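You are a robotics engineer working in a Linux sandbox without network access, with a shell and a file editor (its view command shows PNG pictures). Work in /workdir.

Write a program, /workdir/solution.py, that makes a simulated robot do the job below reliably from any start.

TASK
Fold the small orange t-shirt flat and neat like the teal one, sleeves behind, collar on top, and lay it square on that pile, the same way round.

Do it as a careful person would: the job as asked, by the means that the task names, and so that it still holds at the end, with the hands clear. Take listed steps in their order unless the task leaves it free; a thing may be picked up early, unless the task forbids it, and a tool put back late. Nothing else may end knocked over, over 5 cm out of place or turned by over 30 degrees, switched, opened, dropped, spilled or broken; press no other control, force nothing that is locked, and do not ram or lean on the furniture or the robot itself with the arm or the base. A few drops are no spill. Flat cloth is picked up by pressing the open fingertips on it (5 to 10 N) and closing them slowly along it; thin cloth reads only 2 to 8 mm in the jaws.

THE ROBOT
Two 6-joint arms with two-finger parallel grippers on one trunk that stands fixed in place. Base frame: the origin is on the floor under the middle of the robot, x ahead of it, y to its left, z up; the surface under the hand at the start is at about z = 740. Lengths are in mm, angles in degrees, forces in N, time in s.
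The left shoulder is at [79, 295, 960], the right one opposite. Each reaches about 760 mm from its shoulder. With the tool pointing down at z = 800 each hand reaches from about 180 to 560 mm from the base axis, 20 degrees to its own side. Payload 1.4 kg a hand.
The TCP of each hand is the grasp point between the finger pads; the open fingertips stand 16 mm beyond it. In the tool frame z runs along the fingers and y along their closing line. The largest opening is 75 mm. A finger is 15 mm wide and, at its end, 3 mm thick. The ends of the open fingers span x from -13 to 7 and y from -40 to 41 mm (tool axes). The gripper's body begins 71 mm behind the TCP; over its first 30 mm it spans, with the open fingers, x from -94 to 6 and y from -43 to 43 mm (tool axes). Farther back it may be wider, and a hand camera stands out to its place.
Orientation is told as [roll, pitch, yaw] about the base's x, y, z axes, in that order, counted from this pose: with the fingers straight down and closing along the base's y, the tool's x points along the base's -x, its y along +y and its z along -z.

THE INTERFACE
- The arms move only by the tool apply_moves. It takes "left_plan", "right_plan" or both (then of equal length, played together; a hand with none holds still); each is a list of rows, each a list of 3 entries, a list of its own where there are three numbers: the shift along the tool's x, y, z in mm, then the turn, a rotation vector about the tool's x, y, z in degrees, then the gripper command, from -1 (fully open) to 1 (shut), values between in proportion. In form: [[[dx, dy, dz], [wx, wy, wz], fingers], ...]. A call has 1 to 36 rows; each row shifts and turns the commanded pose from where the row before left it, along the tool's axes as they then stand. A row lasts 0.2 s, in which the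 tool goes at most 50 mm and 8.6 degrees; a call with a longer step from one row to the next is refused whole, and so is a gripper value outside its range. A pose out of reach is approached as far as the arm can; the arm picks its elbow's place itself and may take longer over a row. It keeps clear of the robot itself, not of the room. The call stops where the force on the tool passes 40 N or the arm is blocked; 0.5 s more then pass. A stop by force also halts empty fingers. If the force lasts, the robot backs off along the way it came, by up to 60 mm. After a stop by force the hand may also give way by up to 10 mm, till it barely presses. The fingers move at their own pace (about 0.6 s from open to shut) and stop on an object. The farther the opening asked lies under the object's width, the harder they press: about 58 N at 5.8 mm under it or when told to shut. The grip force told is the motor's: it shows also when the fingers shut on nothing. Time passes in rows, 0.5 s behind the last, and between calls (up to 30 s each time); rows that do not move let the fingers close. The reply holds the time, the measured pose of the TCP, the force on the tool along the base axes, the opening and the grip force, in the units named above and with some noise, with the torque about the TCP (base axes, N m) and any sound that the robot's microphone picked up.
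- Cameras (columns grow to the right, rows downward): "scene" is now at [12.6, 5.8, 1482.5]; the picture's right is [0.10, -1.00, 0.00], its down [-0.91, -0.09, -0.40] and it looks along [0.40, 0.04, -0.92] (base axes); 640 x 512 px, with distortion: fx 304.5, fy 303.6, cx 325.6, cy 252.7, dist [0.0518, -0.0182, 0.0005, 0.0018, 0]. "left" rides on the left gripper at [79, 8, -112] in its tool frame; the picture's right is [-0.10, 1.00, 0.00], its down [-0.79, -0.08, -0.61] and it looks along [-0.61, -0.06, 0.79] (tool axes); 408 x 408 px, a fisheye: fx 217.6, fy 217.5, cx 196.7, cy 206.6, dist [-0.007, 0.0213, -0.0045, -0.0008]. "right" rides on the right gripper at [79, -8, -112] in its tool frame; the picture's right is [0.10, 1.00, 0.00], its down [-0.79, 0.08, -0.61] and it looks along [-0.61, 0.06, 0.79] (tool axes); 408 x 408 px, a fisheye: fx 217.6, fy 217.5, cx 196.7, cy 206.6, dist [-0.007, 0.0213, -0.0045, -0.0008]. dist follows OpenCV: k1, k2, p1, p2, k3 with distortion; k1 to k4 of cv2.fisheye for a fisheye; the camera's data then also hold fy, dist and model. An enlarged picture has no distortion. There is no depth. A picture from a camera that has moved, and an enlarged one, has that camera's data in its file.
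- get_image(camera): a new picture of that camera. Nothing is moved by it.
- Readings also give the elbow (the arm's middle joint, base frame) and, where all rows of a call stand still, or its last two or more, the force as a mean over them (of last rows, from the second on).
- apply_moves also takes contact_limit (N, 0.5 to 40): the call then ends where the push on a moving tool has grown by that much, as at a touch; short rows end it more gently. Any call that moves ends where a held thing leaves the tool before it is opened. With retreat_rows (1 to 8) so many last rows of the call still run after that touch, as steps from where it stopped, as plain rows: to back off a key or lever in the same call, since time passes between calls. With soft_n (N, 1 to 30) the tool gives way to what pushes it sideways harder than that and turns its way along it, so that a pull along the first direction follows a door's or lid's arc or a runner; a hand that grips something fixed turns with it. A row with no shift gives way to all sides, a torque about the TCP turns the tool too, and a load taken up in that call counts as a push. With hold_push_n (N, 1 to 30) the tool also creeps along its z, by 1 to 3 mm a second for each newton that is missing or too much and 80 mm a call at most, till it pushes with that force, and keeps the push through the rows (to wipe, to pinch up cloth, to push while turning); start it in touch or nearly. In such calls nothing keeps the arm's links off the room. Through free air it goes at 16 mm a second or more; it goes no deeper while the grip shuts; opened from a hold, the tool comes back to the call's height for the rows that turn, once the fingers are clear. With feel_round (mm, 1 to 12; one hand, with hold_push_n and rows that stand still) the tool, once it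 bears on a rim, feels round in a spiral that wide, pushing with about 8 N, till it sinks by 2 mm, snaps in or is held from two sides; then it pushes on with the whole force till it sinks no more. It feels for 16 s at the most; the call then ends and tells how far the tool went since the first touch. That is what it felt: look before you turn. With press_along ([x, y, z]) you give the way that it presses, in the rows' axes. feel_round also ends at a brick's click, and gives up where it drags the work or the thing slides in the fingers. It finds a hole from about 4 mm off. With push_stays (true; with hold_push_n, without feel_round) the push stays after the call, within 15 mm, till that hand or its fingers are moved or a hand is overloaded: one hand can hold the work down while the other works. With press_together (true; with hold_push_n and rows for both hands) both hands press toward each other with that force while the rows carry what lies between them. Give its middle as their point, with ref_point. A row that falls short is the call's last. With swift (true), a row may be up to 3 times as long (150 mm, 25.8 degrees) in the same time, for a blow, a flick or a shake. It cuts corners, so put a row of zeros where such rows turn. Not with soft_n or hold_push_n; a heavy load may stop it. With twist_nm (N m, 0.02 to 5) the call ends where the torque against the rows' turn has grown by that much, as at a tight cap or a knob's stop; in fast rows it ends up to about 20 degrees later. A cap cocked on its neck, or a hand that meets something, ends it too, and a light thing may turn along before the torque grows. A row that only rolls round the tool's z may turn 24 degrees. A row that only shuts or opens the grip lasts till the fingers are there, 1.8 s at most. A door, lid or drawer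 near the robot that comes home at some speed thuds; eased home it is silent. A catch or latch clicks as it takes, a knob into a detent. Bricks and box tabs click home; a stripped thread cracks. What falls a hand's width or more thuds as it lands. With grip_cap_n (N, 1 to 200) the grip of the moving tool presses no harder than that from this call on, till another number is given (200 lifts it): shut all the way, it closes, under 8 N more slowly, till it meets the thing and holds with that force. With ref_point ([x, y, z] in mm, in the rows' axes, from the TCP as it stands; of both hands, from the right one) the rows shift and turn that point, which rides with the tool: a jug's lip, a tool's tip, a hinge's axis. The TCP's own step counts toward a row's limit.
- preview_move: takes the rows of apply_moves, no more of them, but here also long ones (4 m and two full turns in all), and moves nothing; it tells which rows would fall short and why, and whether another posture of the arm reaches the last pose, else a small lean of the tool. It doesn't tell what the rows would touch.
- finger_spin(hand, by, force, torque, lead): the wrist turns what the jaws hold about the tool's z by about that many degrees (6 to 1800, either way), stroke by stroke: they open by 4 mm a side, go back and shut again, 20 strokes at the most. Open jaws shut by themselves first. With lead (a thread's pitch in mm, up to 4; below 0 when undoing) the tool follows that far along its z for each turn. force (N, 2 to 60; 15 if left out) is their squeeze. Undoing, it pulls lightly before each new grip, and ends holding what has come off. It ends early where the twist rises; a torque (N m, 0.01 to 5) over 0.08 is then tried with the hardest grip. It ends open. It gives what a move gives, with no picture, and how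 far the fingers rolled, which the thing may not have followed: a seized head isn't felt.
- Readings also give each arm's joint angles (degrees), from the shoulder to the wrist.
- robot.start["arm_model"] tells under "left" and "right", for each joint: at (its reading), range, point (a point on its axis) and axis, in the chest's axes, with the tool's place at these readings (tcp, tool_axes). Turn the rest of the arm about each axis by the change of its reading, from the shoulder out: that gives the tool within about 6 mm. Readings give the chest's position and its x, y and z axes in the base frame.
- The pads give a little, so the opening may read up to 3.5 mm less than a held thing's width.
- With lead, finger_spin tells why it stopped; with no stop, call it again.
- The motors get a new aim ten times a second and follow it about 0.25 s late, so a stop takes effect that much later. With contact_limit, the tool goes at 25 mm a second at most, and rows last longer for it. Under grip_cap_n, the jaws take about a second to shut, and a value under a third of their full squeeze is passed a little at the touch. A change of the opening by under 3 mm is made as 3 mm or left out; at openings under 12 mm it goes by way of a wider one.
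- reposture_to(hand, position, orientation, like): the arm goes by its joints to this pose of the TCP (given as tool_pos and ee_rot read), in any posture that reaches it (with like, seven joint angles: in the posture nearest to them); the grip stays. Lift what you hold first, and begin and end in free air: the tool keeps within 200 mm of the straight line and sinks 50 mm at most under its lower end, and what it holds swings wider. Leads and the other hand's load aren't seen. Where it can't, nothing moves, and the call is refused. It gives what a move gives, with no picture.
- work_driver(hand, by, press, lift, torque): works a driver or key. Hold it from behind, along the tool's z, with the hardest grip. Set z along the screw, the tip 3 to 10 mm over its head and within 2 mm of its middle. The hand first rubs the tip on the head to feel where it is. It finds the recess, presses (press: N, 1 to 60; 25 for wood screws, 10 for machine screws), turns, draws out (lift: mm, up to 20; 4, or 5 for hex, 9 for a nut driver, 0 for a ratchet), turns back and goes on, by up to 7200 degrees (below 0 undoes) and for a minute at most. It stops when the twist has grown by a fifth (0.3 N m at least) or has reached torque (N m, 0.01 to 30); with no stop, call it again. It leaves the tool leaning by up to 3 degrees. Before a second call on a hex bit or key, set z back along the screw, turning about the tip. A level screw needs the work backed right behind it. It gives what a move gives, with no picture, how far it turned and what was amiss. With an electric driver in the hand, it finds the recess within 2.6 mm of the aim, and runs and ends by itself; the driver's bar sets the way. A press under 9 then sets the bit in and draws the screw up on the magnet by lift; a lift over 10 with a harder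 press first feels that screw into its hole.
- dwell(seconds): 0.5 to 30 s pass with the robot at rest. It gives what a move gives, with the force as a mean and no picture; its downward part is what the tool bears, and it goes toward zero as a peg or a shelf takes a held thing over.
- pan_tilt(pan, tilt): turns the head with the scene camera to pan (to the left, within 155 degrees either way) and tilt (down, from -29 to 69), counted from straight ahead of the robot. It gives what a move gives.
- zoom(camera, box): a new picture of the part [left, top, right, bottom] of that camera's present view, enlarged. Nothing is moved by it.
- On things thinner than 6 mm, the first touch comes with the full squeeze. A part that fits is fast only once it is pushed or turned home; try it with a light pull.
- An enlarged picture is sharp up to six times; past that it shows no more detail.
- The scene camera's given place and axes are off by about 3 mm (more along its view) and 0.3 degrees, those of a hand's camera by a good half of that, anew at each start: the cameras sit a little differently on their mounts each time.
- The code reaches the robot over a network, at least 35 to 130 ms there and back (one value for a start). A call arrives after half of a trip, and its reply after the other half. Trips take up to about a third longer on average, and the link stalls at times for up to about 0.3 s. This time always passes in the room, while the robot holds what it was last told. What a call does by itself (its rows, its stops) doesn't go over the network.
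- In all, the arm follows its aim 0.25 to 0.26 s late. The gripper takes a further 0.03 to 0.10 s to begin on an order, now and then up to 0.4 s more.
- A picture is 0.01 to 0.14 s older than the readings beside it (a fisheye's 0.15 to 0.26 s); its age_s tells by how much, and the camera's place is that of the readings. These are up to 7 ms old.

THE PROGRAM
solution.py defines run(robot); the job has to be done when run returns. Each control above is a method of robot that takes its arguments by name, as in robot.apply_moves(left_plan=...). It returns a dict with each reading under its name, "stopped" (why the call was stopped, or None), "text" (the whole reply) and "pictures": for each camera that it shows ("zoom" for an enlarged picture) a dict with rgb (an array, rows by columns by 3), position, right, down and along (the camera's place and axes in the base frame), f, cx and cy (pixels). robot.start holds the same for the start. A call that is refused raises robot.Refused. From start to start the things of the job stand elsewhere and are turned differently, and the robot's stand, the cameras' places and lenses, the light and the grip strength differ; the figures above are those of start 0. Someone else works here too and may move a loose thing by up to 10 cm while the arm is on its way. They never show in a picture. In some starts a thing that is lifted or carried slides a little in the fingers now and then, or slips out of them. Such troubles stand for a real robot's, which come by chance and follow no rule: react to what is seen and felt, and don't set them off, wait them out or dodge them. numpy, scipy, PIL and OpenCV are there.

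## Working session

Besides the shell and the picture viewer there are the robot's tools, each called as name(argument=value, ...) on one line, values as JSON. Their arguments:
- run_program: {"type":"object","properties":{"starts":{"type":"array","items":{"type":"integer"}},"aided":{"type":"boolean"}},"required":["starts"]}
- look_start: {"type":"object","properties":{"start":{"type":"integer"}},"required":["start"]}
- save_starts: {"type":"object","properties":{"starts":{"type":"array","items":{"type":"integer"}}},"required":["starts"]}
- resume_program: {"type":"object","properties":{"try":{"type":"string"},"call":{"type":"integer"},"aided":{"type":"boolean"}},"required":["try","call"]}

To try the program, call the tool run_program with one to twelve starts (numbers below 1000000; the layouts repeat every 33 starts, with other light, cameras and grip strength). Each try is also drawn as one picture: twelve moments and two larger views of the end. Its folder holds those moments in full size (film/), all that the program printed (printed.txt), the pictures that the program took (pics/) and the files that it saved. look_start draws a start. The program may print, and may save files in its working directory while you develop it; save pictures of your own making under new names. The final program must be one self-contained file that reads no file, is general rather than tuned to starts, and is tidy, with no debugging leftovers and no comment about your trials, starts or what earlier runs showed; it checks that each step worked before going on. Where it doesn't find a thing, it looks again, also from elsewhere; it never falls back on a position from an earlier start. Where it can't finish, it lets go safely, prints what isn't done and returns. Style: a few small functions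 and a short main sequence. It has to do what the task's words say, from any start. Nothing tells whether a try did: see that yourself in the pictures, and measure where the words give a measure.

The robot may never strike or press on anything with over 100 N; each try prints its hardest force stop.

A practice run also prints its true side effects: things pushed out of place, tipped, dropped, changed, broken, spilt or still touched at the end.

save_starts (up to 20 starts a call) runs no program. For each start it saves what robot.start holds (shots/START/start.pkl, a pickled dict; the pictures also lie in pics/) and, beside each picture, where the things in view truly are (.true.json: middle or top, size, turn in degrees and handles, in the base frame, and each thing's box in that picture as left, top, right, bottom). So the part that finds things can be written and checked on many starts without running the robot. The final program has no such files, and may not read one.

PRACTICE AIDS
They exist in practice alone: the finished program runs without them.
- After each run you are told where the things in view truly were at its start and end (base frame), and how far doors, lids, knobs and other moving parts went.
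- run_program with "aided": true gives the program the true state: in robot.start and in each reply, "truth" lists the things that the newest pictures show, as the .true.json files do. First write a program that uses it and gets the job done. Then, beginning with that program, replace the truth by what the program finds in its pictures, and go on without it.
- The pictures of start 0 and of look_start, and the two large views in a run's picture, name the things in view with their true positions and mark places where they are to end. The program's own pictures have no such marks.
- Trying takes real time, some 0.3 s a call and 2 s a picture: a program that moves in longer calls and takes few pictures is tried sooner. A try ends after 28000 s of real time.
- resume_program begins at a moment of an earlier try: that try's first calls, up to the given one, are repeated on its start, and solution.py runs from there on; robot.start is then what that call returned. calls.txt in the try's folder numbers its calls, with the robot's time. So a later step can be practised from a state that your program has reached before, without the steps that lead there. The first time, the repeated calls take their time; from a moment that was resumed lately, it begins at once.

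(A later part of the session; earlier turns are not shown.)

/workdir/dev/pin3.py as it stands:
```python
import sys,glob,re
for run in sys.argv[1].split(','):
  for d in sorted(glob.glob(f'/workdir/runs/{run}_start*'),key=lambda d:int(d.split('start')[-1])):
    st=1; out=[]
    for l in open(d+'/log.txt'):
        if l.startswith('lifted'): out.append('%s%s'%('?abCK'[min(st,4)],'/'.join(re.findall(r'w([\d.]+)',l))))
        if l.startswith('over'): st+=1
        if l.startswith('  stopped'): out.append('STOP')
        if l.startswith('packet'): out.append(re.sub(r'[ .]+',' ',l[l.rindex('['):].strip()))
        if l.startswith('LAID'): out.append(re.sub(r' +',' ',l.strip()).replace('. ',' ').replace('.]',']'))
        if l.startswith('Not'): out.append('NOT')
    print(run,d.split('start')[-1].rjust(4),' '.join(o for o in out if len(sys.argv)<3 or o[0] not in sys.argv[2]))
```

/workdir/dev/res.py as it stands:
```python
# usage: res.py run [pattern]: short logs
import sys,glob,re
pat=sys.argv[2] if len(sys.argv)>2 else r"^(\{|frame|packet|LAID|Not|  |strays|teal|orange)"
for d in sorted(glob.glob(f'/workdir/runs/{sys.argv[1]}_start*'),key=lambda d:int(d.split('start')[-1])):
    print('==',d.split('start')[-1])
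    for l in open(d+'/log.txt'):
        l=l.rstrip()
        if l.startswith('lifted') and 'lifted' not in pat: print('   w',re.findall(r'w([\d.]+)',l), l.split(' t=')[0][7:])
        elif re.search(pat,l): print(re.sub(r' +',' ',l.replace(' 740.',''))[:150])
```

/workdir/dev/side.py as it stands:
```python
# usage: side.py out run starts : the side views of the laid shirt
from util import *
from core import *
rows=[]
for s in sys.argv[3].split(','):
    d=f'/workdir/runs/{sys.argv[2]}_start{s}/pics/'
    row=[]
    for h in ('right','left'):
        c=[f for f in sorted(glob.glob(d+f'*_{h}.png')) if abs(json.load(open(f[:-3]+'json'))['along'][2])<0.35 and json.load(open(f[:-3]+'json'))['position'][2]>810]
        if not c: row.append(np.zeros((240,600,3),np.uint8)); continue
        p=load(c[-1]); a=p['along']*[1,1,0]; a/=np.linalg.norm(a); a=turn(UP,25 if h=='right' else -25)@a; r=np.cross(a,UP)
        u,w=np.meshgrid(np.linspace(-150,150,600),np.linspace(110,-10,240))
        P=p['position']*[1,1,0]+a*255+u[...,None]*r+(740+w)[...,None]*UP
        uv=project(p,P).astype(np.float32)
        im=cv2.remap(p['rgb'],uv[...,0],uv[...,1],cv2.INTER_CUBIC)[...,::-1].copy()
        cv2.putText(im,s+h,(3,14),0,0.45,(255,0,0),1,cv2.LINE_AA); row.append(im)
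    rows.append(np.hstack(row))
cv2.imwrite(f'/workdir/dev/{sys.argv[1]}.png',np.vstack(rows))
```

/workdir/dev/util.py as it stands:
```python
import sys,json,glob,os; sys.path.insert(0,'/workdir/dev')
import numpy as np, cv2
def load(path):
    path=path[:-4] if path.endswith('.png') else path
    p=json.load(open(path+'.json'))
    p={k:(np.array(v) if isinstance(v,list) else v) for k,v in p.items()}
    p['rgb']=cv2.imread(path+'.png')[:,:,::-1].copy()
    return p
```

run_program(starts=[165,166,167,168,169,170,171,178,179,180,190,197])

```text
start 165: the program ran to its end; ended at 348 s after 287 calls; force stops 0; side effects: none; picture: runs/061_start165/film.png
truly, at the start (base frame, mm): small orange t-shirt middle [445.0, 68.0, 742.0], its own corners (two of the hem, then the upper outer ends) [[697.0, 201.0, 742.0], [652.0, -129.0, 742.0], [297.0, -167.0, 743.0], [366.0, 333.0, 743.0]], the middle of its top edge [244.0, 95.0, 742.0], 100% lying open; folded teal t-shirt middle [449.0, -390.0, 771.0], turned 114.0 degrees; folded yellow t-shirt middle [436.0, -386.0, 750.0], turned 112.0 degrees
truly, at the end (base frame, mm): small orange t-shirt middle [459.0, -372.0, 795.0], its own corners (two of the hem, then the upper outer ends) [[379.0, -454.0, 791.0], [347.0, -407.0, 796.0], [472.0, -431.0, 797.0], [496.0, -390.0, 790.0]], the middle of its top edge [368.0, -414.0, 789.0], 27% lying open; folded teal t-shirt middle [452.0, -375.0, 771.0], turned 118.0 degrees; folded yellow t-shirt middle [440.0, -373.0, 750.0], turned 117.0 degrees

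start 166: the program ran to its end; ended at 259 s after 203 calls; force stops 0; side effects: none; picture: runs/061_start166/film.png
truly, at the start (base frame, mm): small orange t-shirt middle [435.0, 23.0, 742.0], its own corners (two of the hem, then the upper outer ends) [[647.0, 214.0, 742.0], [683.0, -118.0, 742.0], [348.0, -240.0, 743.0], [294.0, 262.0, 743.0]], the middle of its top edge [233.0, 2.0, 742.0], 100% lying open; folded teal t-shirt middle [365.0, -412.0, 771.0], turned 97.0 degrees; folded yellow t-shirt middle [351.0, -410.0, 750.0], turned 94.0 degrees
truly, at the end (base frame, mm): small orange t-shirt middle [386.0, -424.0, 795.0], its own corners (two of the hem, then the upper outer ends) [[306.0, -491.0, 791.0], [285.0, -428.0, 799.0], [383.0, -476.0, 806.0], [430.0, -468.0, 790.0]], the middle of its top edge [275.0, -434.0, 798.0], 27% lying open; folded teal t-shirt middle [377.0, -416.0, 771.0], turned 104.0 degrees; folded yellow t-shirt middle [360.0, -419.0, 750.0], turned 101.0 degrees

start 167: the program ran to its end; ended at 373 s after 270 calls; force stops 0; side effects: none; picture: runs/061_start167/film.png
truly, at the start (base frame, mm): small orange t-shirt middle [428.0, 81.0, 742.0], its own corners (two of the hem, then the upper outer ends) [[642.0, 269.0, 742.0], [675.0, -62.0, 742.0], [338.0, -181.0, 743.0], [289.0, 321.0, 743.0]], the middle of its top edge [226.0, 62.0, 742.0], 100% lying open
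truly, at the end (base frame, mm): small orange t-shirt middle [388.0, -461.0, 794.0], its own corners (two of the hem, then the upper outer ends) [[347.0, -541.0, 796.0], [308.0, -514.0, 791.0], [408.0, -488.0, 812.0], [437.0, -477.0, 791.0]], the middle of its top edge [288.0, -521.0, 781.0], 28% lying open; folded teal t-shirt middle [387.0, -461.0, 771.0], turned 131.0 degrees; folded yellow t-shirt middle [385.0, -460.0, 750.0], turned 131.0 degrees

start 168: the program ran to its end; ended at 279 s after 198 calls; force stops 0; side effects: none; picture: runs/061_start168/film.png
truly, at the start (base frame, mm): small orange t-shirt middle [489.0, 5.0, 742.0], its own corners (two of the hem, then the upper outer ends) [[718.0, 174.0, 742.0], [723.0, -159.0, 742.0], [377.0, -249.0, 743.0], [371.0, 255.0, 743.0]], the middle of its top edge [286.0, 2.0, 742.0], 100% lying open; folded teal t-shirt middle [383.0, -424.0, 771.0], turned 115.0 degrees; folded yellow t-shirt middle [370.0, -419.0, 750.0], turned 113.0 degrees
truly, at the end (base frame, mm): small orange t-shirt middle [393.0, -397.0, 794.0], its own corners (two of the hem, then the upper outer ends) [[311.0, -462.0, 791.0], [284.0, -417.0, 795.0], [400.0, -468.0, 797.0], [424.0, -430.0, 791.0]], the middle of its top edge [290.0, -423.0, 796.0], 25% lying open; folded teal t-shirt middle [393.0, -411.0, 771.0], turned 126.0 degrees; folded yellow t-shirt middle [381.0, -399.0, 750.0], turned 117.0 degrees

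start 169: the program ran to its end; ended at 365 s after 301 calls; force stops 1, the hardest at 40 N; side effects: none; picture: runs/061_start169/film.png
truly, at the start (base frame, mm): small orange t-shirt middle [452.0, 44.0, 742.0], its own corners (two of the hem, then the upper outer ends) [[659.0, 240.0, 742.0], [704.0, -90.0, 742.0], [372.0, -221.0, 743.0], [304.0, 279.0, 743.0]], the middle of its top edge [251.0, 17.0, 742.0], 100% lying open; folded teal t-shirt middle [392.0, -375.0, 771.0], turned 91.0 degrees; folded yellow t-shirt middle [381.0, -368.0, 750.0], turned 89.0 degrees
truly, at the end (base frame, mm): small orange t-shirt middle [420.0, -384.0, 795.0], its own corners (two of the hem, then the upper outer ends) [[311.0, -432.0, 799.0], [284.0, -374.0, 796.0], [425.0, -434.0, 798.0], [468.0, -413.0, 790.0]], the middle of its top edge [321.0, -365.0, 792.0], 28% lying open; folded teal t-shirt middle [405.0, -378.0, 771.0], turned 93.0 degrees; folded yellow t-shirt middle [389.0, -364.0, 750.0], turned 88.0 degrees

start 170: the program ran to its end; ended at 358 s after 258 calls; force stops 0; side effects: none; picture: runs/061_start170/film.png
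truly, at the start (base frame, mm): small orange t-shirt middle [420.0, -47.0, 742.0], its own corners (two of the hem, then the upper outer ends) [[676.0, 78.0, 742.0], [620.0, -250.0, 742.0], [265.0, -277.0, 743.0], [349.0, 221.0, 743.0]], the middle of its top edge [220.0, -13.0, 742.0], 100% lying open; folded teal t-shirt middle [420.0, -565.0, 771.0], turned 110.0 degrees; folded yellow t-shirt middle [407.0, -564.0, 750.0], turned 107.0 degrees
truly, at the end (base frame, mm): small orange t-shirt middle [438.0, -526.0, 795.0], its own corners (two of the hem, then the upper outer ends) [[372.0, -652.0, 784.0], [330.0, -526.0, 793.0], [414.0, -550.0, 786.0], [405.0, -579.0, 787.0]], the middle of its top edge [334.0, -540.0, 790.0], 27% lying open; folded yellow t-shirt middle [419.0, -531.0, 750.0], turned 110.0 degrees; folded teal t-shirt middle [441.0, -535.0, 771.0], turned 105.0 degrees

start 171: the program ran to its end; ended at 354 s after 256 calls; force stops 1, the hardest at 40 N; side effects: none; picture: runs/061_start171/film.png
truly, at the start (base frame, mm): small orange t-shirt middle [498.0, 158.0, 742.0], its own corners (two of the hem, then the upper outer ends) [[737.0, 314.0, 742.0], [722.0, -18.0, 742.0], [372.0, -89.0, 743.0], [394.0, 415.0, 743.0]], the middle of its top edge [295.0, 167.0, 742.0], 100% lying open; folded teal t-shirt middle [442.0, -287.0, 771.0], turned 61.0 degrees; folded yellow t-shirt middle [438.0, -280.0, 750.0], turned 58.0 degrees
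truly, at the end (base frame, mm): small orange t-shirt middle [461.0, -269.0, 795.0], its own corners (two of the hem, then the upper outer ends) [[363.0, -277.0, 794.0], [375.0, -222.0, 795.0], [444.0, -306.0, 806.0], [451.0, -333.0, 790.0]], the middle of its top edge [361.0, -210.0, 784.0], 28% lying open

start 178: the program ran to its end; ended at 255 s after 201 calls; force stops 0; side effects: none; picture: runs/061_start178/film.png
truly, at the start (base frame, mm): small orange t-shirt middle [447.0, 23.0, 742.0], its own corners (two of the hem, then the upper outer ends) [[723.0, 98.0, 742.0], [606.0, -214.0, 742.0], [251.0, -173.0, 743.0], [428.0, 300.0, 743.0]], the middle of its top edge [257.0, 94.0, 742.0], 100% lying open; folded teal t-shirt middle [311.0, -457.0, 771.0], turned 95.0 degrees; folded yellow t-shirt middle [297.0, -453.0, 750.0], turned 92.0 degrees
truly, at the end (base frame, mm): small orange t-shirt middle [343.0, -450.0, 796.0], its own corners (two of the hem, then the upper outer ends) [[283.0, -561.0, 781.0], [264.0, -437.0, 802.0], [328.0, -487.0, 803.0], [327.0, -481.0, 786.0]], the middle of its top edge [233.0, -450.0, 784.0], 27% lying open; folded teal t-shirt middle [339.0, -445.0, 771.0], turned 98.0 degrees; folded yellow t-shirt middle [320.0, -450.0, 750.0], turned 98.0 degrees

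start 179: the program ran to its end; ended at 277 s after 208 calls; force stops 0; side effects: none; picture: runs/061_start179/film.png
truly, at the start (base frame, mm): small orange t-shirt middle [447.0, -19.0, 742.0], its own corners (two of the hem, then the upper outer ends) [[712.0, 86.0, 742.0], [631.0, -237.0, 742.0], [274.0, -235.0, 743.0], [398.0, 254.0, 743.0]], the middle of its top edge [250.0, 31.0, 742.0], 100% lying open; folded teal t-shirt middle [444.0, -491.0, 771.0], turned 67.0 degrees; folded yellow t-shirt middle [439.0, -484.0, 750.0], turned 65.0 degrees
truly, at the end (base frame, mm): small orange t-shirt middle [449.0, -479.0, 796.0], its own corners (two of the hem, then the upper outer ends) [[356.0, -458.0, 799.0], [367.0, -417.0, 796.0], [394.0, -523.0, 802.0], [453.0, -494.0, 787.0]], the middle of its top edge [355.0, -418.0, 791.0], 25% lying open; folded teal t-shirt middle [449.0, -479.0, 771.0], turned 66.0 degrees; folded yellow t-shirt middle [437.0, -469.0, 750.0], turned 66.0 degrees

start 180: the program ran to its end; ended at 313 s after 224 calls; force stops 0; side effects: none; picture: runs/061_start180/film.png
truly, at the start (base frame, mm): small orange t-shirt middle [520.0, 131.0, 742.0], its own corners (two of the hem, then the upper outer ends) [[713.0, 340.0, 742.0], [781.0, 14.0, 742.0], [459.0, -140.0, 743.0], [357.0, 354.0, 743.0]], the middle of its top edge [321.0, 89.0, 742.0], 100% lying open; folded teal t-shirt middle [552.0, -340.0, 771.0], turned 101.0 degrees; folded yellow t-shirt middle [538.0, -341.0, 750.0], turned 99.0 degrees
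truly, at the end (base frame, mm): small orange t-shirt middle [568.0, -356.0, 794.0], its own corners (two of the hem, then the upper outer ends) [[501.0, -402.0, 794.0], [474.0, -376.0, 793.0], [573.0, -403.0, 808.0], [595.0, -381.0, 790.0]], the middle of its top edge [448.0, -364.0, 783.0], 28% lying open

start 190: the program ran to its end; ended at 339 s after 258 calls; force stops 0; side effects: none; picture: runs/061_start190/film.png
truly, at the start (base frame, mm): small orange t-shirt middle [511.0, -51.0, 742.0], its own corners (two of the hem, then the upper outer ends) [[764.0, 81.0, 742.0], [717.0, -249.0, 742.0], [362.0, -285.0, 743.0], [433.0, 215.0, 743.0]], the middle of its top edge [310.0, -23.0, 742.0], 100% lying open; folded teal t-shirt middle [558.0, -482.0, 771.0], turned 110.0 degrees; folded yellow t-shirt middle [545.0, -480.0, 750.0], turned 107.0 degrees
truly, at the end (base frame, mm): small orange t-shirt middle [549.0, -457.0, 796.0], its own corners (two of the hem, then the upper outer ends) [[478.0, -498.0, 790.0], [453.0, -423.0, 789.0], [555.0, -433.0, 797.0], [557.0, -473.0, 789.0]], the middle of its top edge [441.0, -483.0, 780.0], 27% lying open

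start 197: the program ran to its end; ended at 269 s after 206 calls; force stops 0; side effects: none; picture: runs/061_start197/film.png
truly, at the start (base frame, mm): small orange t-shirt middle [429.0, -59.0, 742.0], its own corners (two of the hem, then the upper outer ends) [[671.0, 92.0, 742.0], [649.0, -240.0, 742.0], [297.0, -303.0, 743.0], [331.0, 201.0, 743.0]], the middle of its top edge [227.0, -45.0, 742.0], 100% lying open; folded teal t-shirt middle [307.0, -510.0, 771.0], turned 87.0 degrees; folded yellow t-shirt middle [297.0, -498.0, 750.0], turned 84.0 degrees
truly, at the end (base frame, mm): small orange t-shirt middle [330.0, -509.0, 796.0], its own corners (two of the hem, then the upper outer ends) [[227.0, -527.0, 793.0], [258.0, -435.0, 795.0], [306.0, -561.0, 803.0], [357.0, -564.0, 790.0]], the middle of its top edge [218.0, -478.0, 783.0], 25% lying open; folded teal t-shirt middle [324.0, -508.0, 771.0], turned 82.0 degrees; folded yellow t-shirt middle [311.0, -498.0, 750.0], turned 82.0 degrees
```

```bash
cd /workdir/dev; python3 pin3.py 061; python3 laid.py a 061 165,166,167,168,169,170,171,178,179,180,190,197 400; cat laid.py
```

```text
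061  165 a2.7/3.5 b0.0/32.9 b2.2/3.5 C3.5/2.7 [226 180 ] K0.0/32.4 [218 179 ] K0.0/32.4 [217 179 ] K1.9/5.4 LAID [-1 4] 2.1 [218 194] [-112 -97] [109 97]
061  166 a2.1/2.4 b2.8/3.5 C2.8/2.8 [238 184 ] K2.1/4.9 LAID [-3 -2] 2.0 [228 195] [-116 -105] [113 92]
061  167 a1.9/2.2 b3.4/3.7 C3.4/2.8 [239 186 ] K5.3/5.0 LAID [-11 6] -0.2 [240 197] [-131 -93] [108 104] STOP STOP STOP STOP STOP NOT
061  168 a2.4/2.4 b2.7/3.4 C2.7/3.4 [222 175 ] K5.4/5.1 LAID [-2 10] -2.2 [218 188] [-109 -83] [106 106]
061  169 a0.0/33.0 a0.5/32.8 a1.8/2.1 b3.1/3.6 C2.9/0.0 C2.3/2.1 [225 192 ] STOP K4.4/3.6 LAID [-3 -0] 2.5 [235 192] [-123 -103] [117 91]
061  170 a2.3/3.6 b0.0/33.0 b2.6/0.0 b2.0/2.0 C3.0/3.0 [218 206 ] K5.6/5.6 LAID [ 7 14] 0.6 [220 209] [-103 -96] [116 113]
061  171 a2.5/2.5 b3.0/3.5 C3.5/2.5 STOP [233 188 ] K5.0/4.8 LAID [-7 14] -2.2 [236 195] [-126 -82] [112 113]
061  178 a2.7/3.7 b2.7/3.7 C2.0/3.4 [240 187 ] K4.4/4.8 LAID [-1 3] 0.3 [232 196] [-117 -96] [115 100]
061  179 a2.8/3.6 b3.1/3.5 C2.6/3.2 [221 178 ] K4.7/5.0 LAID [1 5] -3.1 [224 190] [-114 -88] [115 105]
061  180 a3.4/3.4 b2.3/3.4 C3.4/2.7 [236 185 ] K4.9/5.7 LAID [-10 -5] 3.0 [239 204] [-128 -105] [110 95]
061  190 a1.8/2.2 b0.0/33.0 b2.6/2.9 C1.9/3.4 [242 184 ] K0.0/33.3 [240 185 ] K1.9/4.6 LAID [-12 9] -1.4 [233 198] [-130 -87] [105 111]
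061  197 a2.3/3.4 b2.7/3.4 C3.0/3.0 [236 177 ] K5.7/3.0 LAID [ 4 11] -4.6 [235 189] [-115 -79] [125 112]
# usage: laid.py out run starts : packet before the carry, during the crossing, and as laid
from util import *
from core import *
import re
out,run=sys.argv[1],sys.argv[2]
size=int(sys.argv[4]) if len(sys.argv)>4 else 310
def view(f,h,tag):
    p=load(f)
    d=p['along']; d=d+p['right']*(p['rgb'].shape[1]/2-p['cx'])/p['f']+p['down']*(p['rgb'].shape[0]/2-p['cy'])/p['f']; c=p['position']+d*(740+h-p['position'][2])/d[2]
    o=outline(p,'orange',c,330,h,2.0)
    if o is None: return np.zeros((size,size,3),np.uint8)
    (cx,cy),_,a=cv2.minAreaRect(o.astype(np.float32)); a=(a+45)%90-45
    F=Frame((cx,cy),a); half=155
    g=np.linspace(half,-half,size); s,v=np.meshgrid(g,g,indexing='ij')
    P=F.origin+s[...,None]*F.s+v[...,None]*F.v+h*UP
    uv=project(p,P).astype(np.float32)
    im=cv2.remap(p['rgb'],uv[...,0],uv[...,1],cv2.INTER_LINEAR)[...,::-1].copy()
    k=size/2/half
    cv2.rectangle(im,(int(size/2-94.5*k),int(size/2-114.5*k)),(int(size/2+94.5*k),int(size/2+114.5*k)),(255,0,0),1)
    cv2.putText(im,tag,(3,14),0,0.45,(0,0,0),1,cv2.LINE_AA)
    return im
tiles=[]
for s in sys.argv[3].split(','):
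    fs=sorted(glob.glob(f'/workdir/runs/{run}_start{s}/pics/*_zoom.png'))
    info=[]
    for f in fs:
        p=load(f)
        o=outline(p,'orange',(430,-200),520,14,4.0)
        info.append(None if o is None else (o.mean(0),np.ptp(o,axis=0),cv2.contourArea(o.astype(np.float32))))
    pk=[i for i,x in enumerate(info) if x and x[1].max()<290 and abs(x[0][1])<70 and x[2]>30000]
    ld=[i for i,x in enumerate(info) if x and x[1].max()<360 and x[0][1]<-200 and x[2]>38000 and x[0][0]>330 and pk and i>pk[-1]]
    col=[view(fs[pk[-1]],14,s+' packet') if pk else None, view(fs[ld[0]],60,s+' laid') if ld else None, view(fs[-1],60,s+' end')]
    tiles.append(np.vstack([c if c is not None else np.zeros((size,size,3),np.uint8) for c in col]))
cv2.imwrite(f'/workdir/dev/{out}.png',np.hstack(tiles))
```

View /workdir/dev/a.png

```text
read_image /workdir/dev/a.png failed: ret.returncode=1, ret.stderr=b'convert: the picture is 4800x1200 pixels; each side may be at most 4096\n'
```

```bash
cd /workdir/dev; python3 laid.py a 061 165,166,167,168,169,170 320; python3 laid.py b 061 171,178,179,180,190,197 320
```

```text
(no output)
```

View /workdir/dev/a.png

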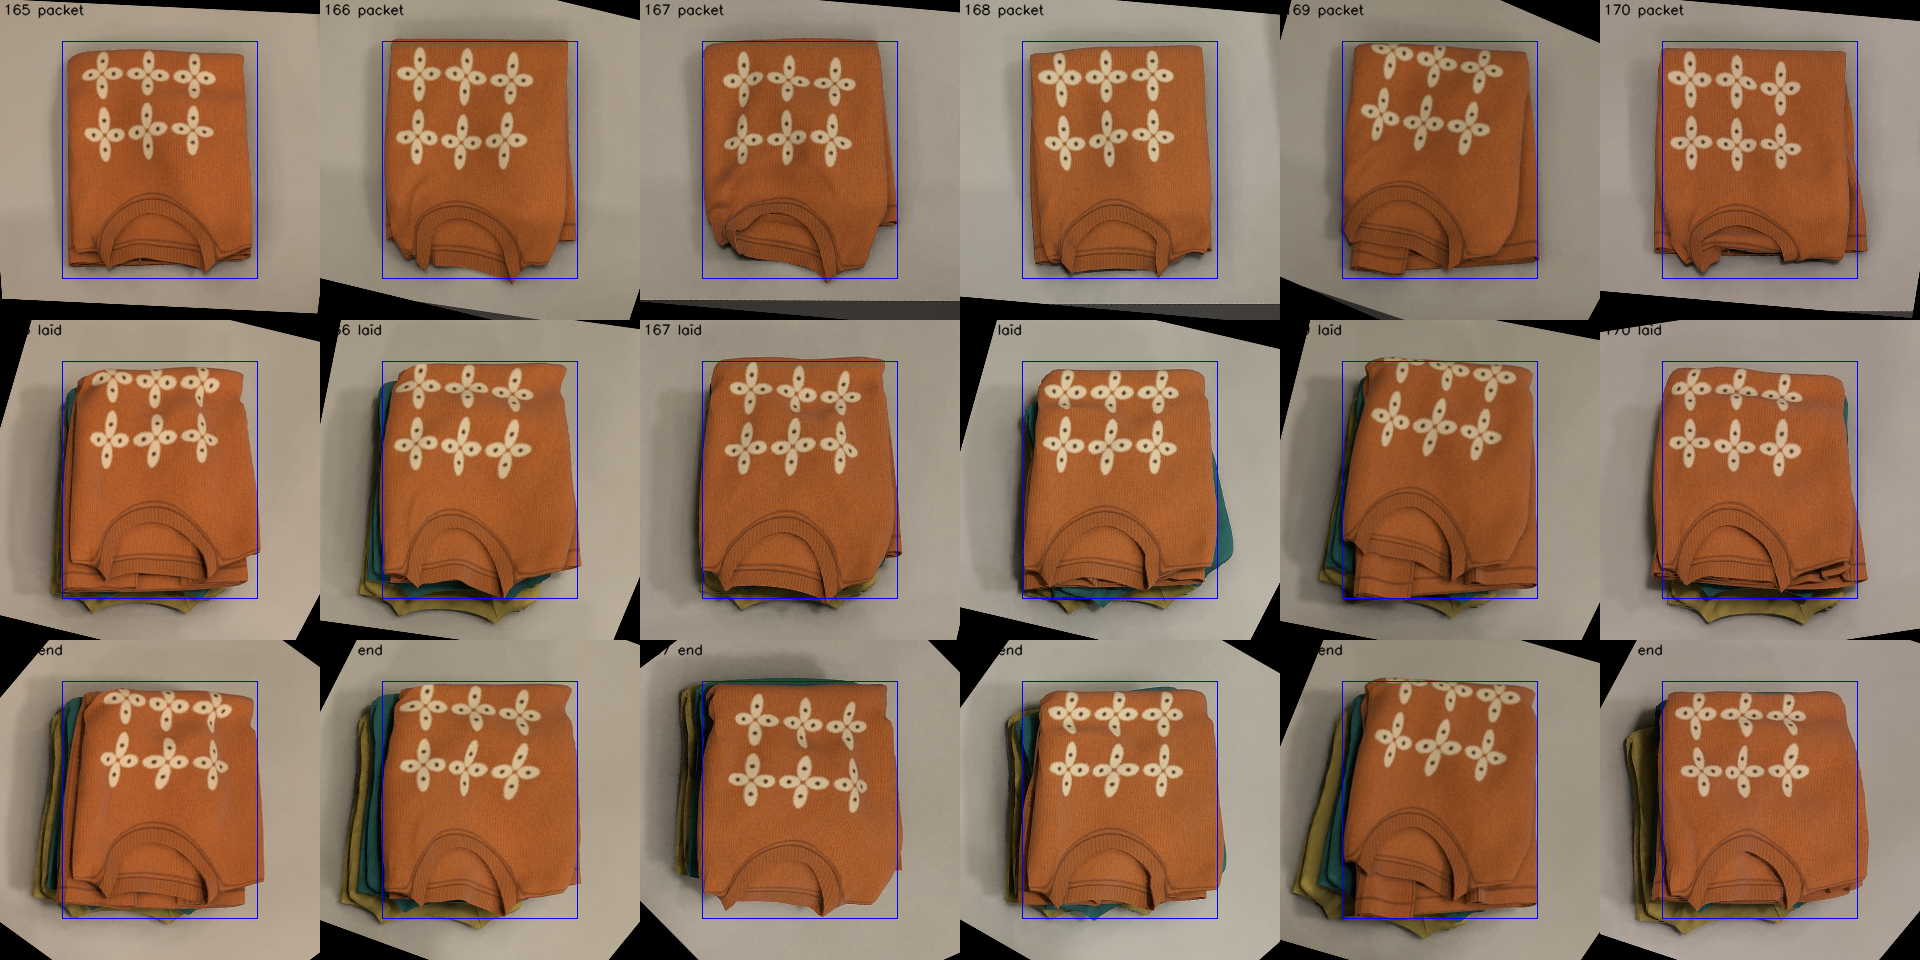

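View /workdir/dev/b.png

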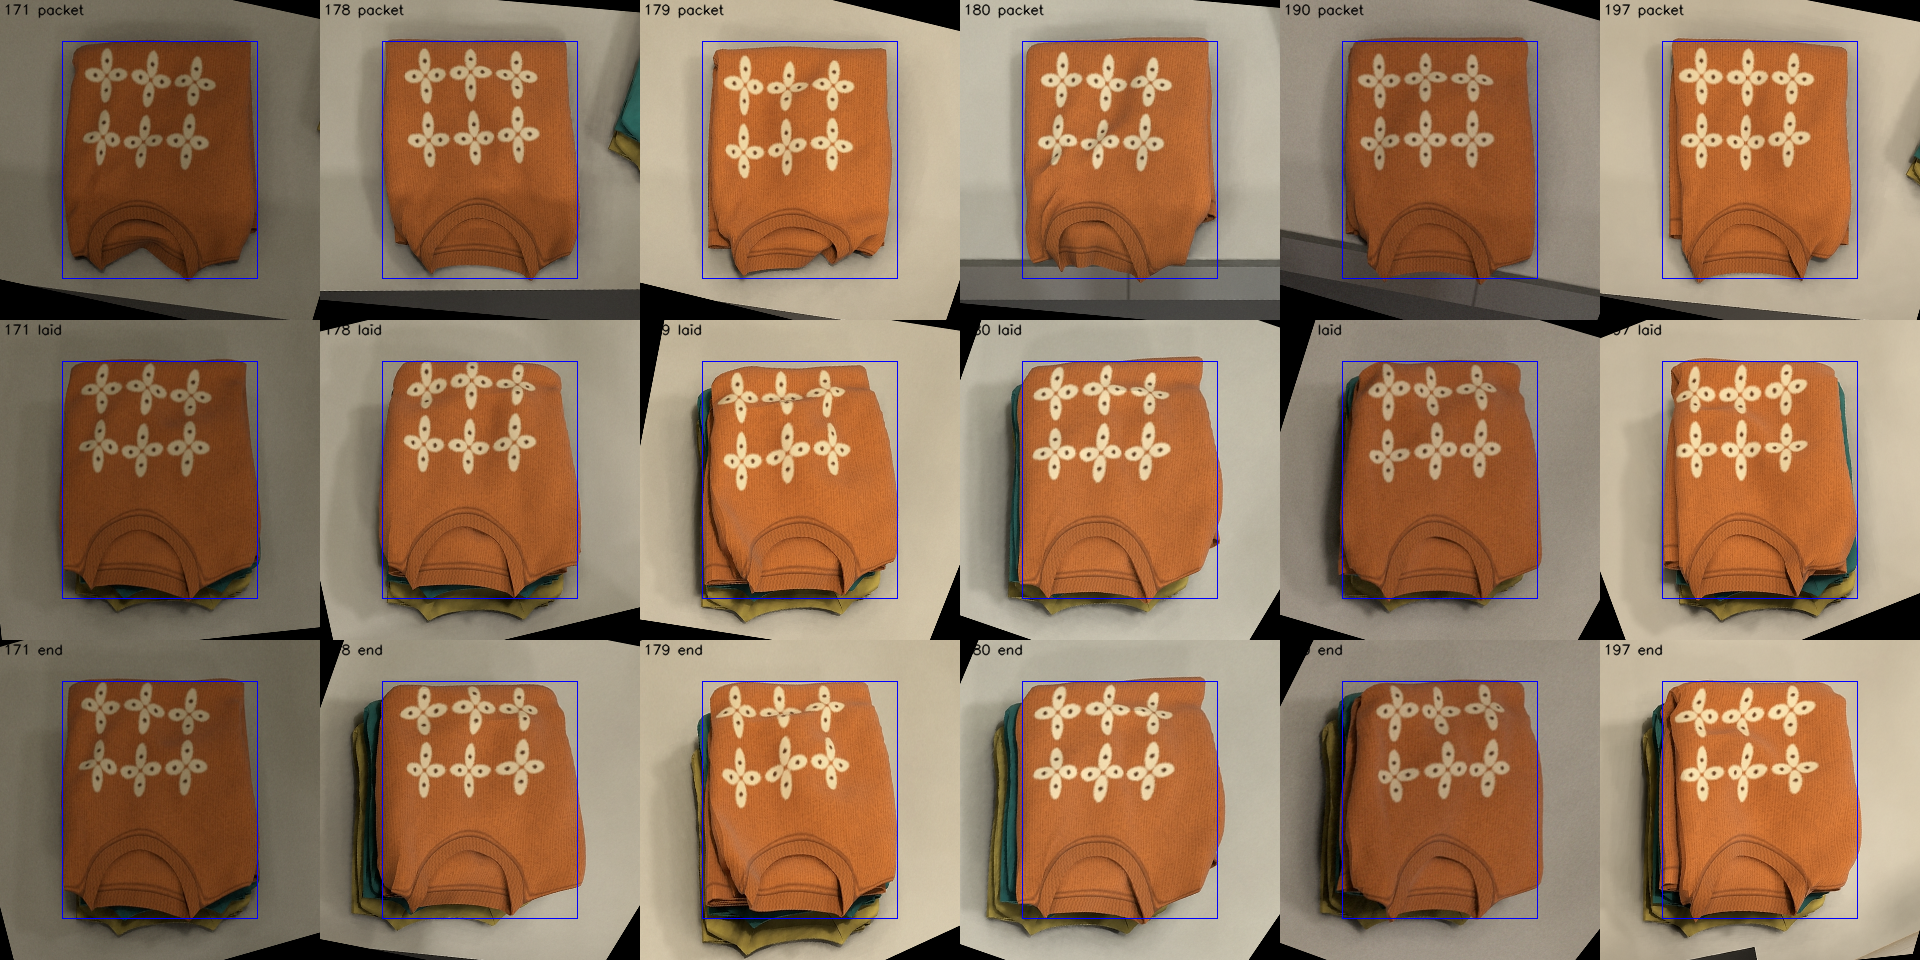

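```bash
cd /workdir/dev; python3 res.py 061 "^(packet|LAID|Not|  |strays|teal|orange|push )" | grep -v "^   w" | cut -c1-170; python3 side.py a 061 165,166,167,168,169,170,171,178,179,180,190,197
```

```text
== 165
 !! off left [268. 175. 730.] [ 39. -15. 13.] ["left joints allow a turn about the tool's z of: [130.0, -120.0]", "right joints allow a turn about the
 !! margin left [538. 163. 758.] 515.0 [ 80. 23. 82. -2. -69.]
 !! margin left [538. 163. 738.] 513.0 [ 80. 27. 78. -2. -69.]
 !! margin left [538. 163. 723.] 512.0 [ 81. 28. 75. -2. -69.]
 !! margin left [538. 163. 758.] 515.0 [ 80. 23. 82. -2. -69.]
 !! margin left [540. 167. 758.] 516.0 [ 82. 19. 84. -2. -70.]
 !! margin left [540. 167. 738.] 514.0 [ 81. 24. 79. -2. -70.]
 !! margin left [540. 167. 724.] 513.0 [ 82. 26. 77. -2. -70.]
 !! margin left [540. 167. 724.] 513.0 [ 82. 26. 77. -2. -70.]
 !! margin left [540. 167. 724.] 513.0 [ 82. 26. 77. -2. -70.]
teal [ 448. -378. ] 24.1 [216. 187.] ('goal', array([ 420., -290.]), 12)
push 90.0 93 -1 21 -12 open 75 z [ 0. 0. -1.] [ 0. 0. -1.] [ 0. 0. -1.]
teal [ 418. -281. ] 7.2 [215. 183.] None
packet [341. 7.] 9.0 [226. 180.]
teal [ 418. -281. ] 7.2 [216. 183.] None
packet [349. 8.] 4.5 [218. 179.]
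teal [ 418. -281. ] 7.2 [216. 183.] None
packet [350. 3.] -0.5 [217. 179.]
LAID [-1. 4.] 2.1 [218. 194.] [-112. -97.] [109. 97.]
orange [ 417. -278. ] 9.3 [218. 194.] ('goal', array([ 446., -376.]), 26)
push -90.0 102 -2 -24 17 open 75 z [ 0. 0. -1.] [ 0. 0. -1.] [ 0. 0. -1.]
orange [ 449. -362. ] 29.1 [214. 201.] None
== 166
teal [ 362. -415. ] 6.6 [221. 190.] ('goal', array([ 390., -300.]), 0)
push 90.0 113 -44 46 -7 open 75 z [ 0. 0. -1.] [ 0. 0. -1.] [ 0. 0. -1.]
teal [ 399. -301. ] 1.0 [221. 187.] None
packet [329. 11.] 9.9 [238. 184.]
LAID [-3. -2.] 2.0 [228. 195.] [-116. -105.] [113. 92.]
orange [ 396. -303. ] 3.0 [228. 195.] ('goal', array([ 360., -417.]), 9)
push -90.0 110 -61 45 6 open 75 z [ 0. 0. -1.] [ 0. 0. -1.] [ 0. 0. -1.]
orange [ 372. -425. ] 14.2 [225. 195.] None
== 167
teal [ 425. -475. ] 30.5 [219. 191.] ('goal', array([ 390., -310.]), 4)
push 90.0 168 -20 36 -27 open 75 z [ 0.09 -0.15 -0.98] [ 0. 0. -1.] [ 0. 0. -1.]
teal [ 408. -318. ] -4.3 [219. 184.] ('goal', array([ 410., -280.]), 0)
push 90.0 38 -1 -15 4 open 75 z [ 0. 0. -1.] [ 0. 0. -1.] [ 0. 0. -1.]
teal [ 417. -285. ] -5.5 [219. 184.] None
packet [321. 2.] 3.6 [239. 186.]
LAID [-11. 6.] -0.2 [240. 197.] [-131. -93.] [108. 104.]
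orange [ 406. -278. ] -5.7 [239. 197.] ('goal', array([ 412., -476.]), 30)
push -90.0 195 -46 -7 36 open 22 z [ 0. 0. -1.] [ 0. 0. -1.] [ 0.05 -0.37 -0.93]
orange [ 437. -446. ] -45.7 [199. 226.] ('goal', array([ 412., -476.]), 30)
push -90.0 38 3 -31 6 open 75 z [ 0. 0. -1.] [ 0. 0. -1.] [ 0. 0. -1.]
orange [ 386. -499. ] 42.0 [224. 199.] ('goal', array([ 412., -476.]), 30)
push 90.0 35 -21 60 -5 open 75 z [ 0.12 -0.13 -0.98] [ 0. 0. -1.] [ 0. 0. -1.]
orange [ 371. -464. ] 40.5 [225. 199.] ('goal', array([ 412., -476.]), 30)
push -90.0 36 21 -47 -2 open 22 z [-0.14 -0.57 -0.81] [-0.14 -0.57 -0.81] [-0.16 -0.56 -0.81]
 !! margin right [ 273. -422. 753.] 200.0 [ 26. 148. 17. -34. 130.]
 stopped: None ["right hand out of reach, approached as far as the arm can: row 2 (row 2: the arm would meet the robot's body; short by 7.0 mm and 2.0
orange [ 371. -464. ] 40.5 [225. 199.] ('goal', array([ 412., -476.]), 30)
push -90.0 36 21 -47 -2 open 22 z [-0.14 -0.57 -0.81] [-0.14 -0.57 -0.81] [-0.16 -0.56 -0.81]
 !! margin right [ 273. -422. 753.] 200.0 [ 25. 148. 17. -34. 130.]
 stopped: None ["right hand out of reach, approached as far as the arm can: row 2 (row 2: the arm would meet the robot's body; short by 7.0 mm and 1.0
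 stopped: None ["right hand out of reach, approached as far as the arm can: row 1 (row 1: the arm would meet the robot's body; short by 25.0 mm and 0.
orange [ 371. -464. ] 40.4 [225. 199.] ('goal', array([ 412., -476.]), 30)
push -90.0 36 21 -47 -2 open 22 z [-0.14 -0.57 -0.81] [-0.14 -0.57 -0.81] [-0.16 -0.56 -0.81]
 stopped: None ["right hand out of reach, approached as far as the arm can: row 1 (row 1: the arm would meet the robot's body; short by 5.0 mm and 0.0
orange [ 371. -464. ] 40.4 [225. 199.] ('goal', array([ 412., -476.]), 30)
push -90.0 36 21 -47 -2 open 22 z [-0.14 -0.56 -0.81] [-0.14 -0.56 -0.81] [-0.16 -0.56 -0.81]
 !! margin right [ 273. -422. 753.] 200.0 [ 26. 148. 17. -34. 130.]
 stopped: None ['right hand out of reach, approached as far as the arm can: row 4 (row 4: joint 6 at its end (1 is at the shoulder); short by 6.0 mm a
Not done: the pile could not be pushed into place
== 168
 !! off left [272. 175. 729.] [ 33. -14. 13.] ["left joints allow a turn about the tool's z of: [130.0, -120.0]", "right joints allow a turn about the
teal [ 380. -419. ] 24.8 [219. 189.] ('goal', array([ 390., -290.]), 4)
push 90.0 122 -54 60 -21 open 75 z [ 0. 0. -1.] [ 0. 0. -1.] [ 0. 0. -1.]
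teal [ 388. -277. ] 9.0 [219. 186.] None
packet [323. -6.] 1.4 [222. 175.]
LAID [-2. 10.] -2.2 [218. 188.] [-109. -83.] [106. 106.]
orange [ 384. -267. ] 6.7 [218. 188.] ('goal', array([ 374., -411.]), 23)
push -90.0 136 -59 23 16 open 75 z [ 0. 0. -1.] [ 0. 0. -1.] [ 0. 0. -1.]
orange [ 383. -392. ] 22.8 [216. 199.] None
== 169
 !! off left [609. 40. 730.] [20. 4. 32.] ["left joints allow a turn about the tool's z of: [90.0, -140.0]", "right joints allow a turn about the tool
 !! off left [608. -3. 730.] [19. 2. 35.] ["left joints allow a turn about the tool's z of: [70.0, -150.0]", "right joints allow a turn about the tool
teal [ 388. -379. ] 1.4 [218. 187.] ('goal', array([ 390., -300.]), 0)
push 90.0 79 -4 7 -1 open 75 z [ 0. 0. -1.] [ 0. 0. -1.] [ 0. 0. -1.]
teal [ 387. -295. ] -0.3 [217. 185.] None
packet [343. 10.] 18.2 [225. 192.]
 stopped: stopped in row 3 (left hand): the force on the tool passed its limit at 40 N (the readings are from after the stop); the []
LAID [-3. -0.] 2.5 [235. 192.] [-123. -103.] [117. 91.]
orange [ 385. -295. ] 2.2 [235. 193.] ('goal', array([ 385., -379.]), 4)
push -90.0 84 -5 2 2 open 75 z [ 0. 0. -1.] [ 0. 0. -1.] [ 0. 0. -1.]
orange [ 397. -383. ] 6.9 [236. 193.] None
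== 170
teal [ 417. -560. ] 18.8 [218. 192.] ('goal', array([ 390., -270.]), -8)
push 90.0 291 -1 15 -27 open 75 z [ 0.11 -0.32 -0.94] [ 0.06 -0.16 -0.98] [ 0. 0. -1.]
teal [ 403. -278. ] -13.4 [218. 182.] None
packet [338. 16.] 2.9 [218. 206.]
LAID [ 7. 14.] 0.6 [220. 209.] [-103. -96.] [116. 113.]
orange [ 413. -266. ] -12.8 [220. 209.] ('goal', array([ 418., -545.]), 19)
push -90.0 279 -13 -14 32 open 22 z [ 0. 0. -1.] [ 0. 0. -1.] [-0.07 -0.39 -0.92]
orange [ 447. -517. ] 32.7 [218. 215.] ('goal', array([ 418., -545.]), 19)
push 90.0 43 26 -37 -6 open 53 z [ 0.35 -0.18 -0.92] [ 0.18 -0.29 -0.94] [ 0.12 -0.23 -0.97]
orange [ 419. -469. ] 27.9 [218. 213.] ('goal', array([ 418., -545.]), 19)
push -90.0 69 -40 60 -9 open 36 z [ 0. 0. -1.] [ 0.16 -0.3 -0.94] [ 0.09 -0.24 -0.97]
orange [ 428. -526. ] 17.8 [218. 214.] None
== 171
 !! off left [594. -1. 730.] [23. -6. 28.] ["left joints allow a turn about the tool's z of: [70.0, -150.0]", "right joints allow a turn about the too
teal [ 437. -288. ] -28.4 [218. 179.] ('goal', array([ 450., -230.]), -4)
push 90.0 59 13 -53 12 open 75 z [ 0. 0. -1.] [ 0. 0. -1.] [ 0. 0. -1.]
teal [ 454. -241. ] -19.0 [218. 180.] ('goal', array([ 450., -230.]), -4)
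push -90.0 9 -5 19 2 open 75 z [ 0.03 0.08 -1. ] [ 0. 0. -1.] [ 0. 0. -1.]
teal [ 448. -254. ] -15.7 [218. 181.] ('goal', array([ 450., -230.]), -4)
push 90.0 24 5 -51 5 open 75 z [ 0. 0. -1.] [ 0. 0. -1.] [ 0. 0. -1.]
teal [ 452. -241. ] -13.1 [217. 181.] ('goal', array([ 450., -230.]), -4)
push -90.0 10 -6 18 2 open 75 z [ 0. 0. -1.] [ 0. 0. -1.] [ 0. 0. -1.]
 stopped: stopped in row 6 (right hand): the force on the tool passed its limit at 40 N (the readings are from after the stop); th []
teal [ 452. -241. ] -13.1 [218. 181.] ('goal', array([ 450., -230.]), -4)
push -90.0 10 -5 15 2 open 75 z [ 0. 0. -1.] [ 0. 0. -1.] [ 0. 0. -1.]
teal [ 449. -254. ] -9.7 [217. 182.] ('goal', array([ 450., -230.]), -4)
push 90.0 24 3 -44 5 open 75 z [ 0. 0. -1.] [ 0. 0. -1.] [ 0. 0. -1.]
teal [ 454. -237. ] -6.7 [217. 182.] None
packet [326. 17.] 7.1 [233. 188.]
LAID [-7. 14.] -2.2 [236. 195.] [-126. -82.] [112. 113.]
orange [ 448. -222. ] -8.9 [236. 195.] ('goal', array([ 437., -273.]), -31)
push -90.0 51 2 27 -10 open 75 z [ 0. 0. -1.] [ 0. 0. -1.] [ 0. 0. -1.]
orange [ 443. -263. ] -18.8 [238. 192.] None
== 178
teal [ 310. -455. ] 4.2 [220. 190.] ('goal', array([ 390., -250.]), -16)
push 90.0 212 -76 49 -20 open 75 z [ 0. 0. -1.] [ 0. 0. -1.] [ 0. 0. -1.]
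teal [ 392. -244. ] -17.4 [220. 182.] None
packet [313. -2.] 3.5 [240. 187.]
LAID [-1. 3.] 0.3 [232. 196.] [-117. -96.] [115. 100.]
orange [ 392. -241. ] -17.1 [232. 196.] ('goal', array([ 308., -452.]), 4)
push -90.0 219 -77 18 22 open 75 z [ 0. 0. -1.] [ 0. 0. -1.] [ 0. 0. -1.]
orange [ 332. -448. ] 10.0 [230. 203.] None
== 179
teal [ 440. -490. ] -22.6 [222. 185.] ('goal', array([ 460., -270.]), 12)
push 90.0 221 1 -25 35 open 75 z [ 0. 0. -1.] [ 0. 0. -1.] [ 0. 0. -1.]
teal [ 465. -272. ] 8.8 [220. 187.] None
packet [332. 3.] 8.4 [221. 178.]
LAID [1. 5.] -3.1 [224. 190.] [-114. -88.] [115. 105.]
orange [ 465. -267. ] 5.8 [224. 190.] ('goal', array([ 442., -485.]), -26)
push -90.0 219 20 14 -31 open 75 z [ 0. 0. -1.] [ 0. 0. -1.] [ 0. 0. -1.]
orange [ 439. -473. ] -26.0 [233. 189.] None
== 180
 !! off right [ 276. -117. 731.] [29. 19. 13.] ["left joints allow a turn about the tool's z of: [130.0, -120.0]", "right joints allow a turn about th
teal [ 550. -346. ] 10.7 [220. 189.] ('goal', array([ 510., -250.]), 20)
push 90.0 103 17 -30 9 open 70 z [ 0.21 -0.31 -0.93] [ 0.15 -0.24 -0.96] [ 0.09 -0.24 -0.97]
teal [ 526. -253. ] 13.0 [220. 187.] ('goal', array([ 510., -240.]), 16)
push 90.0 17 10 -60 3 open 70 z [ 0.17 -0.31 -0.93] [ 0.17 -0.05 -0.98] [ 0.17 -0.04 -0.98]
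teal [ 522. -239. ] 15.2 [220. 187.] None
packet [324. 14.] 1.4 [236. 185.]
LAID [-10. -5.] 3.0 [239. 204.] [-128. -105.] [110. 95.]
orange [ 514. -246. ] 18.2 [238. 204.] ('goal', array([ 542., -353.]), 14)
push -90.0 110 -4 10 -4 open 75 z [ 0. 0. -1.] [ 0. 0. -1.] [ 0. 0. -1.]
orange [ 549. -362. ] 17.8 [238. 208.] None
== 190
 !! off left [269. 177. 731.] [ 37. -17. 12.] ["left joints allow a turn about the tool's z of: [130.0, -120.0]", "right joints allow a turn about the
teal [ 556. -475. ] 19.0 [220. 192.] ('goal', array([ 480., -260.]), 20)
push 90.0 228 0 -1 1 open 27 z [ 0.47 -0.2 -0.86] [ 0.3 -0.26 -0.92] [ 0. 0. -1.]
teal [ 488. -249. ] 13.7 [220. 187.] None
packet [317. 1.] 14.6 [242. 184.]
teal [ 488. -249. ] 13.7 [220. 186.] None
packet [319. -1.] 12.3 [240. 185.]
LAID [-12. 9.] -1.4 [233. 198.] [-130. -87.] [105. 111.]
orange [ 474. -243. ] 12.4 [233. 198.] ('goal', array([ 541., -470.]), 18)
push -90.0 236 8 -7 5 open 75 z [ 0. 0. -1.] [ 0. 0. -1.] [ 0. 0. -1.]
orange [ 536. -452. ] 15.2 [234. 200.] None
== 197
 !! off left [592. -3. 731.] [27. -3. 32.] ["left joints allow a turn about the tool's z of: [80.0, -150.0]", "right joints allow a turn about the too
teal [ 309. -516. ] -4.0 [222. 191.] ('goal', array([ 390., -250.]), -16)
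push 90.0 276 -44 22 -12 open 75 z [ 0. 0. -1.] [ 0. 0. -1.] [ 0. 0. -1.]
teal [ 399. -262. ] -19.9 [221. 183.] None
packet [334. 1.] 6.8 [236. 177.]
LAID [ 4. 11.] -4.6 [235. 189.] [-115. -79.] [125. 112.]
orange [ 406. -253. ] -24.5 [235. 189.] ('goal', array([ 314., -505.]), -9)
push -90.0 268 -22 -2 16 open 75 z [ 0. 0. -1.] [ 0. 0. -1.] [ 0. 0. -1.]
orange [ 320. -511. ] -9.2 [232. 198.] None
```

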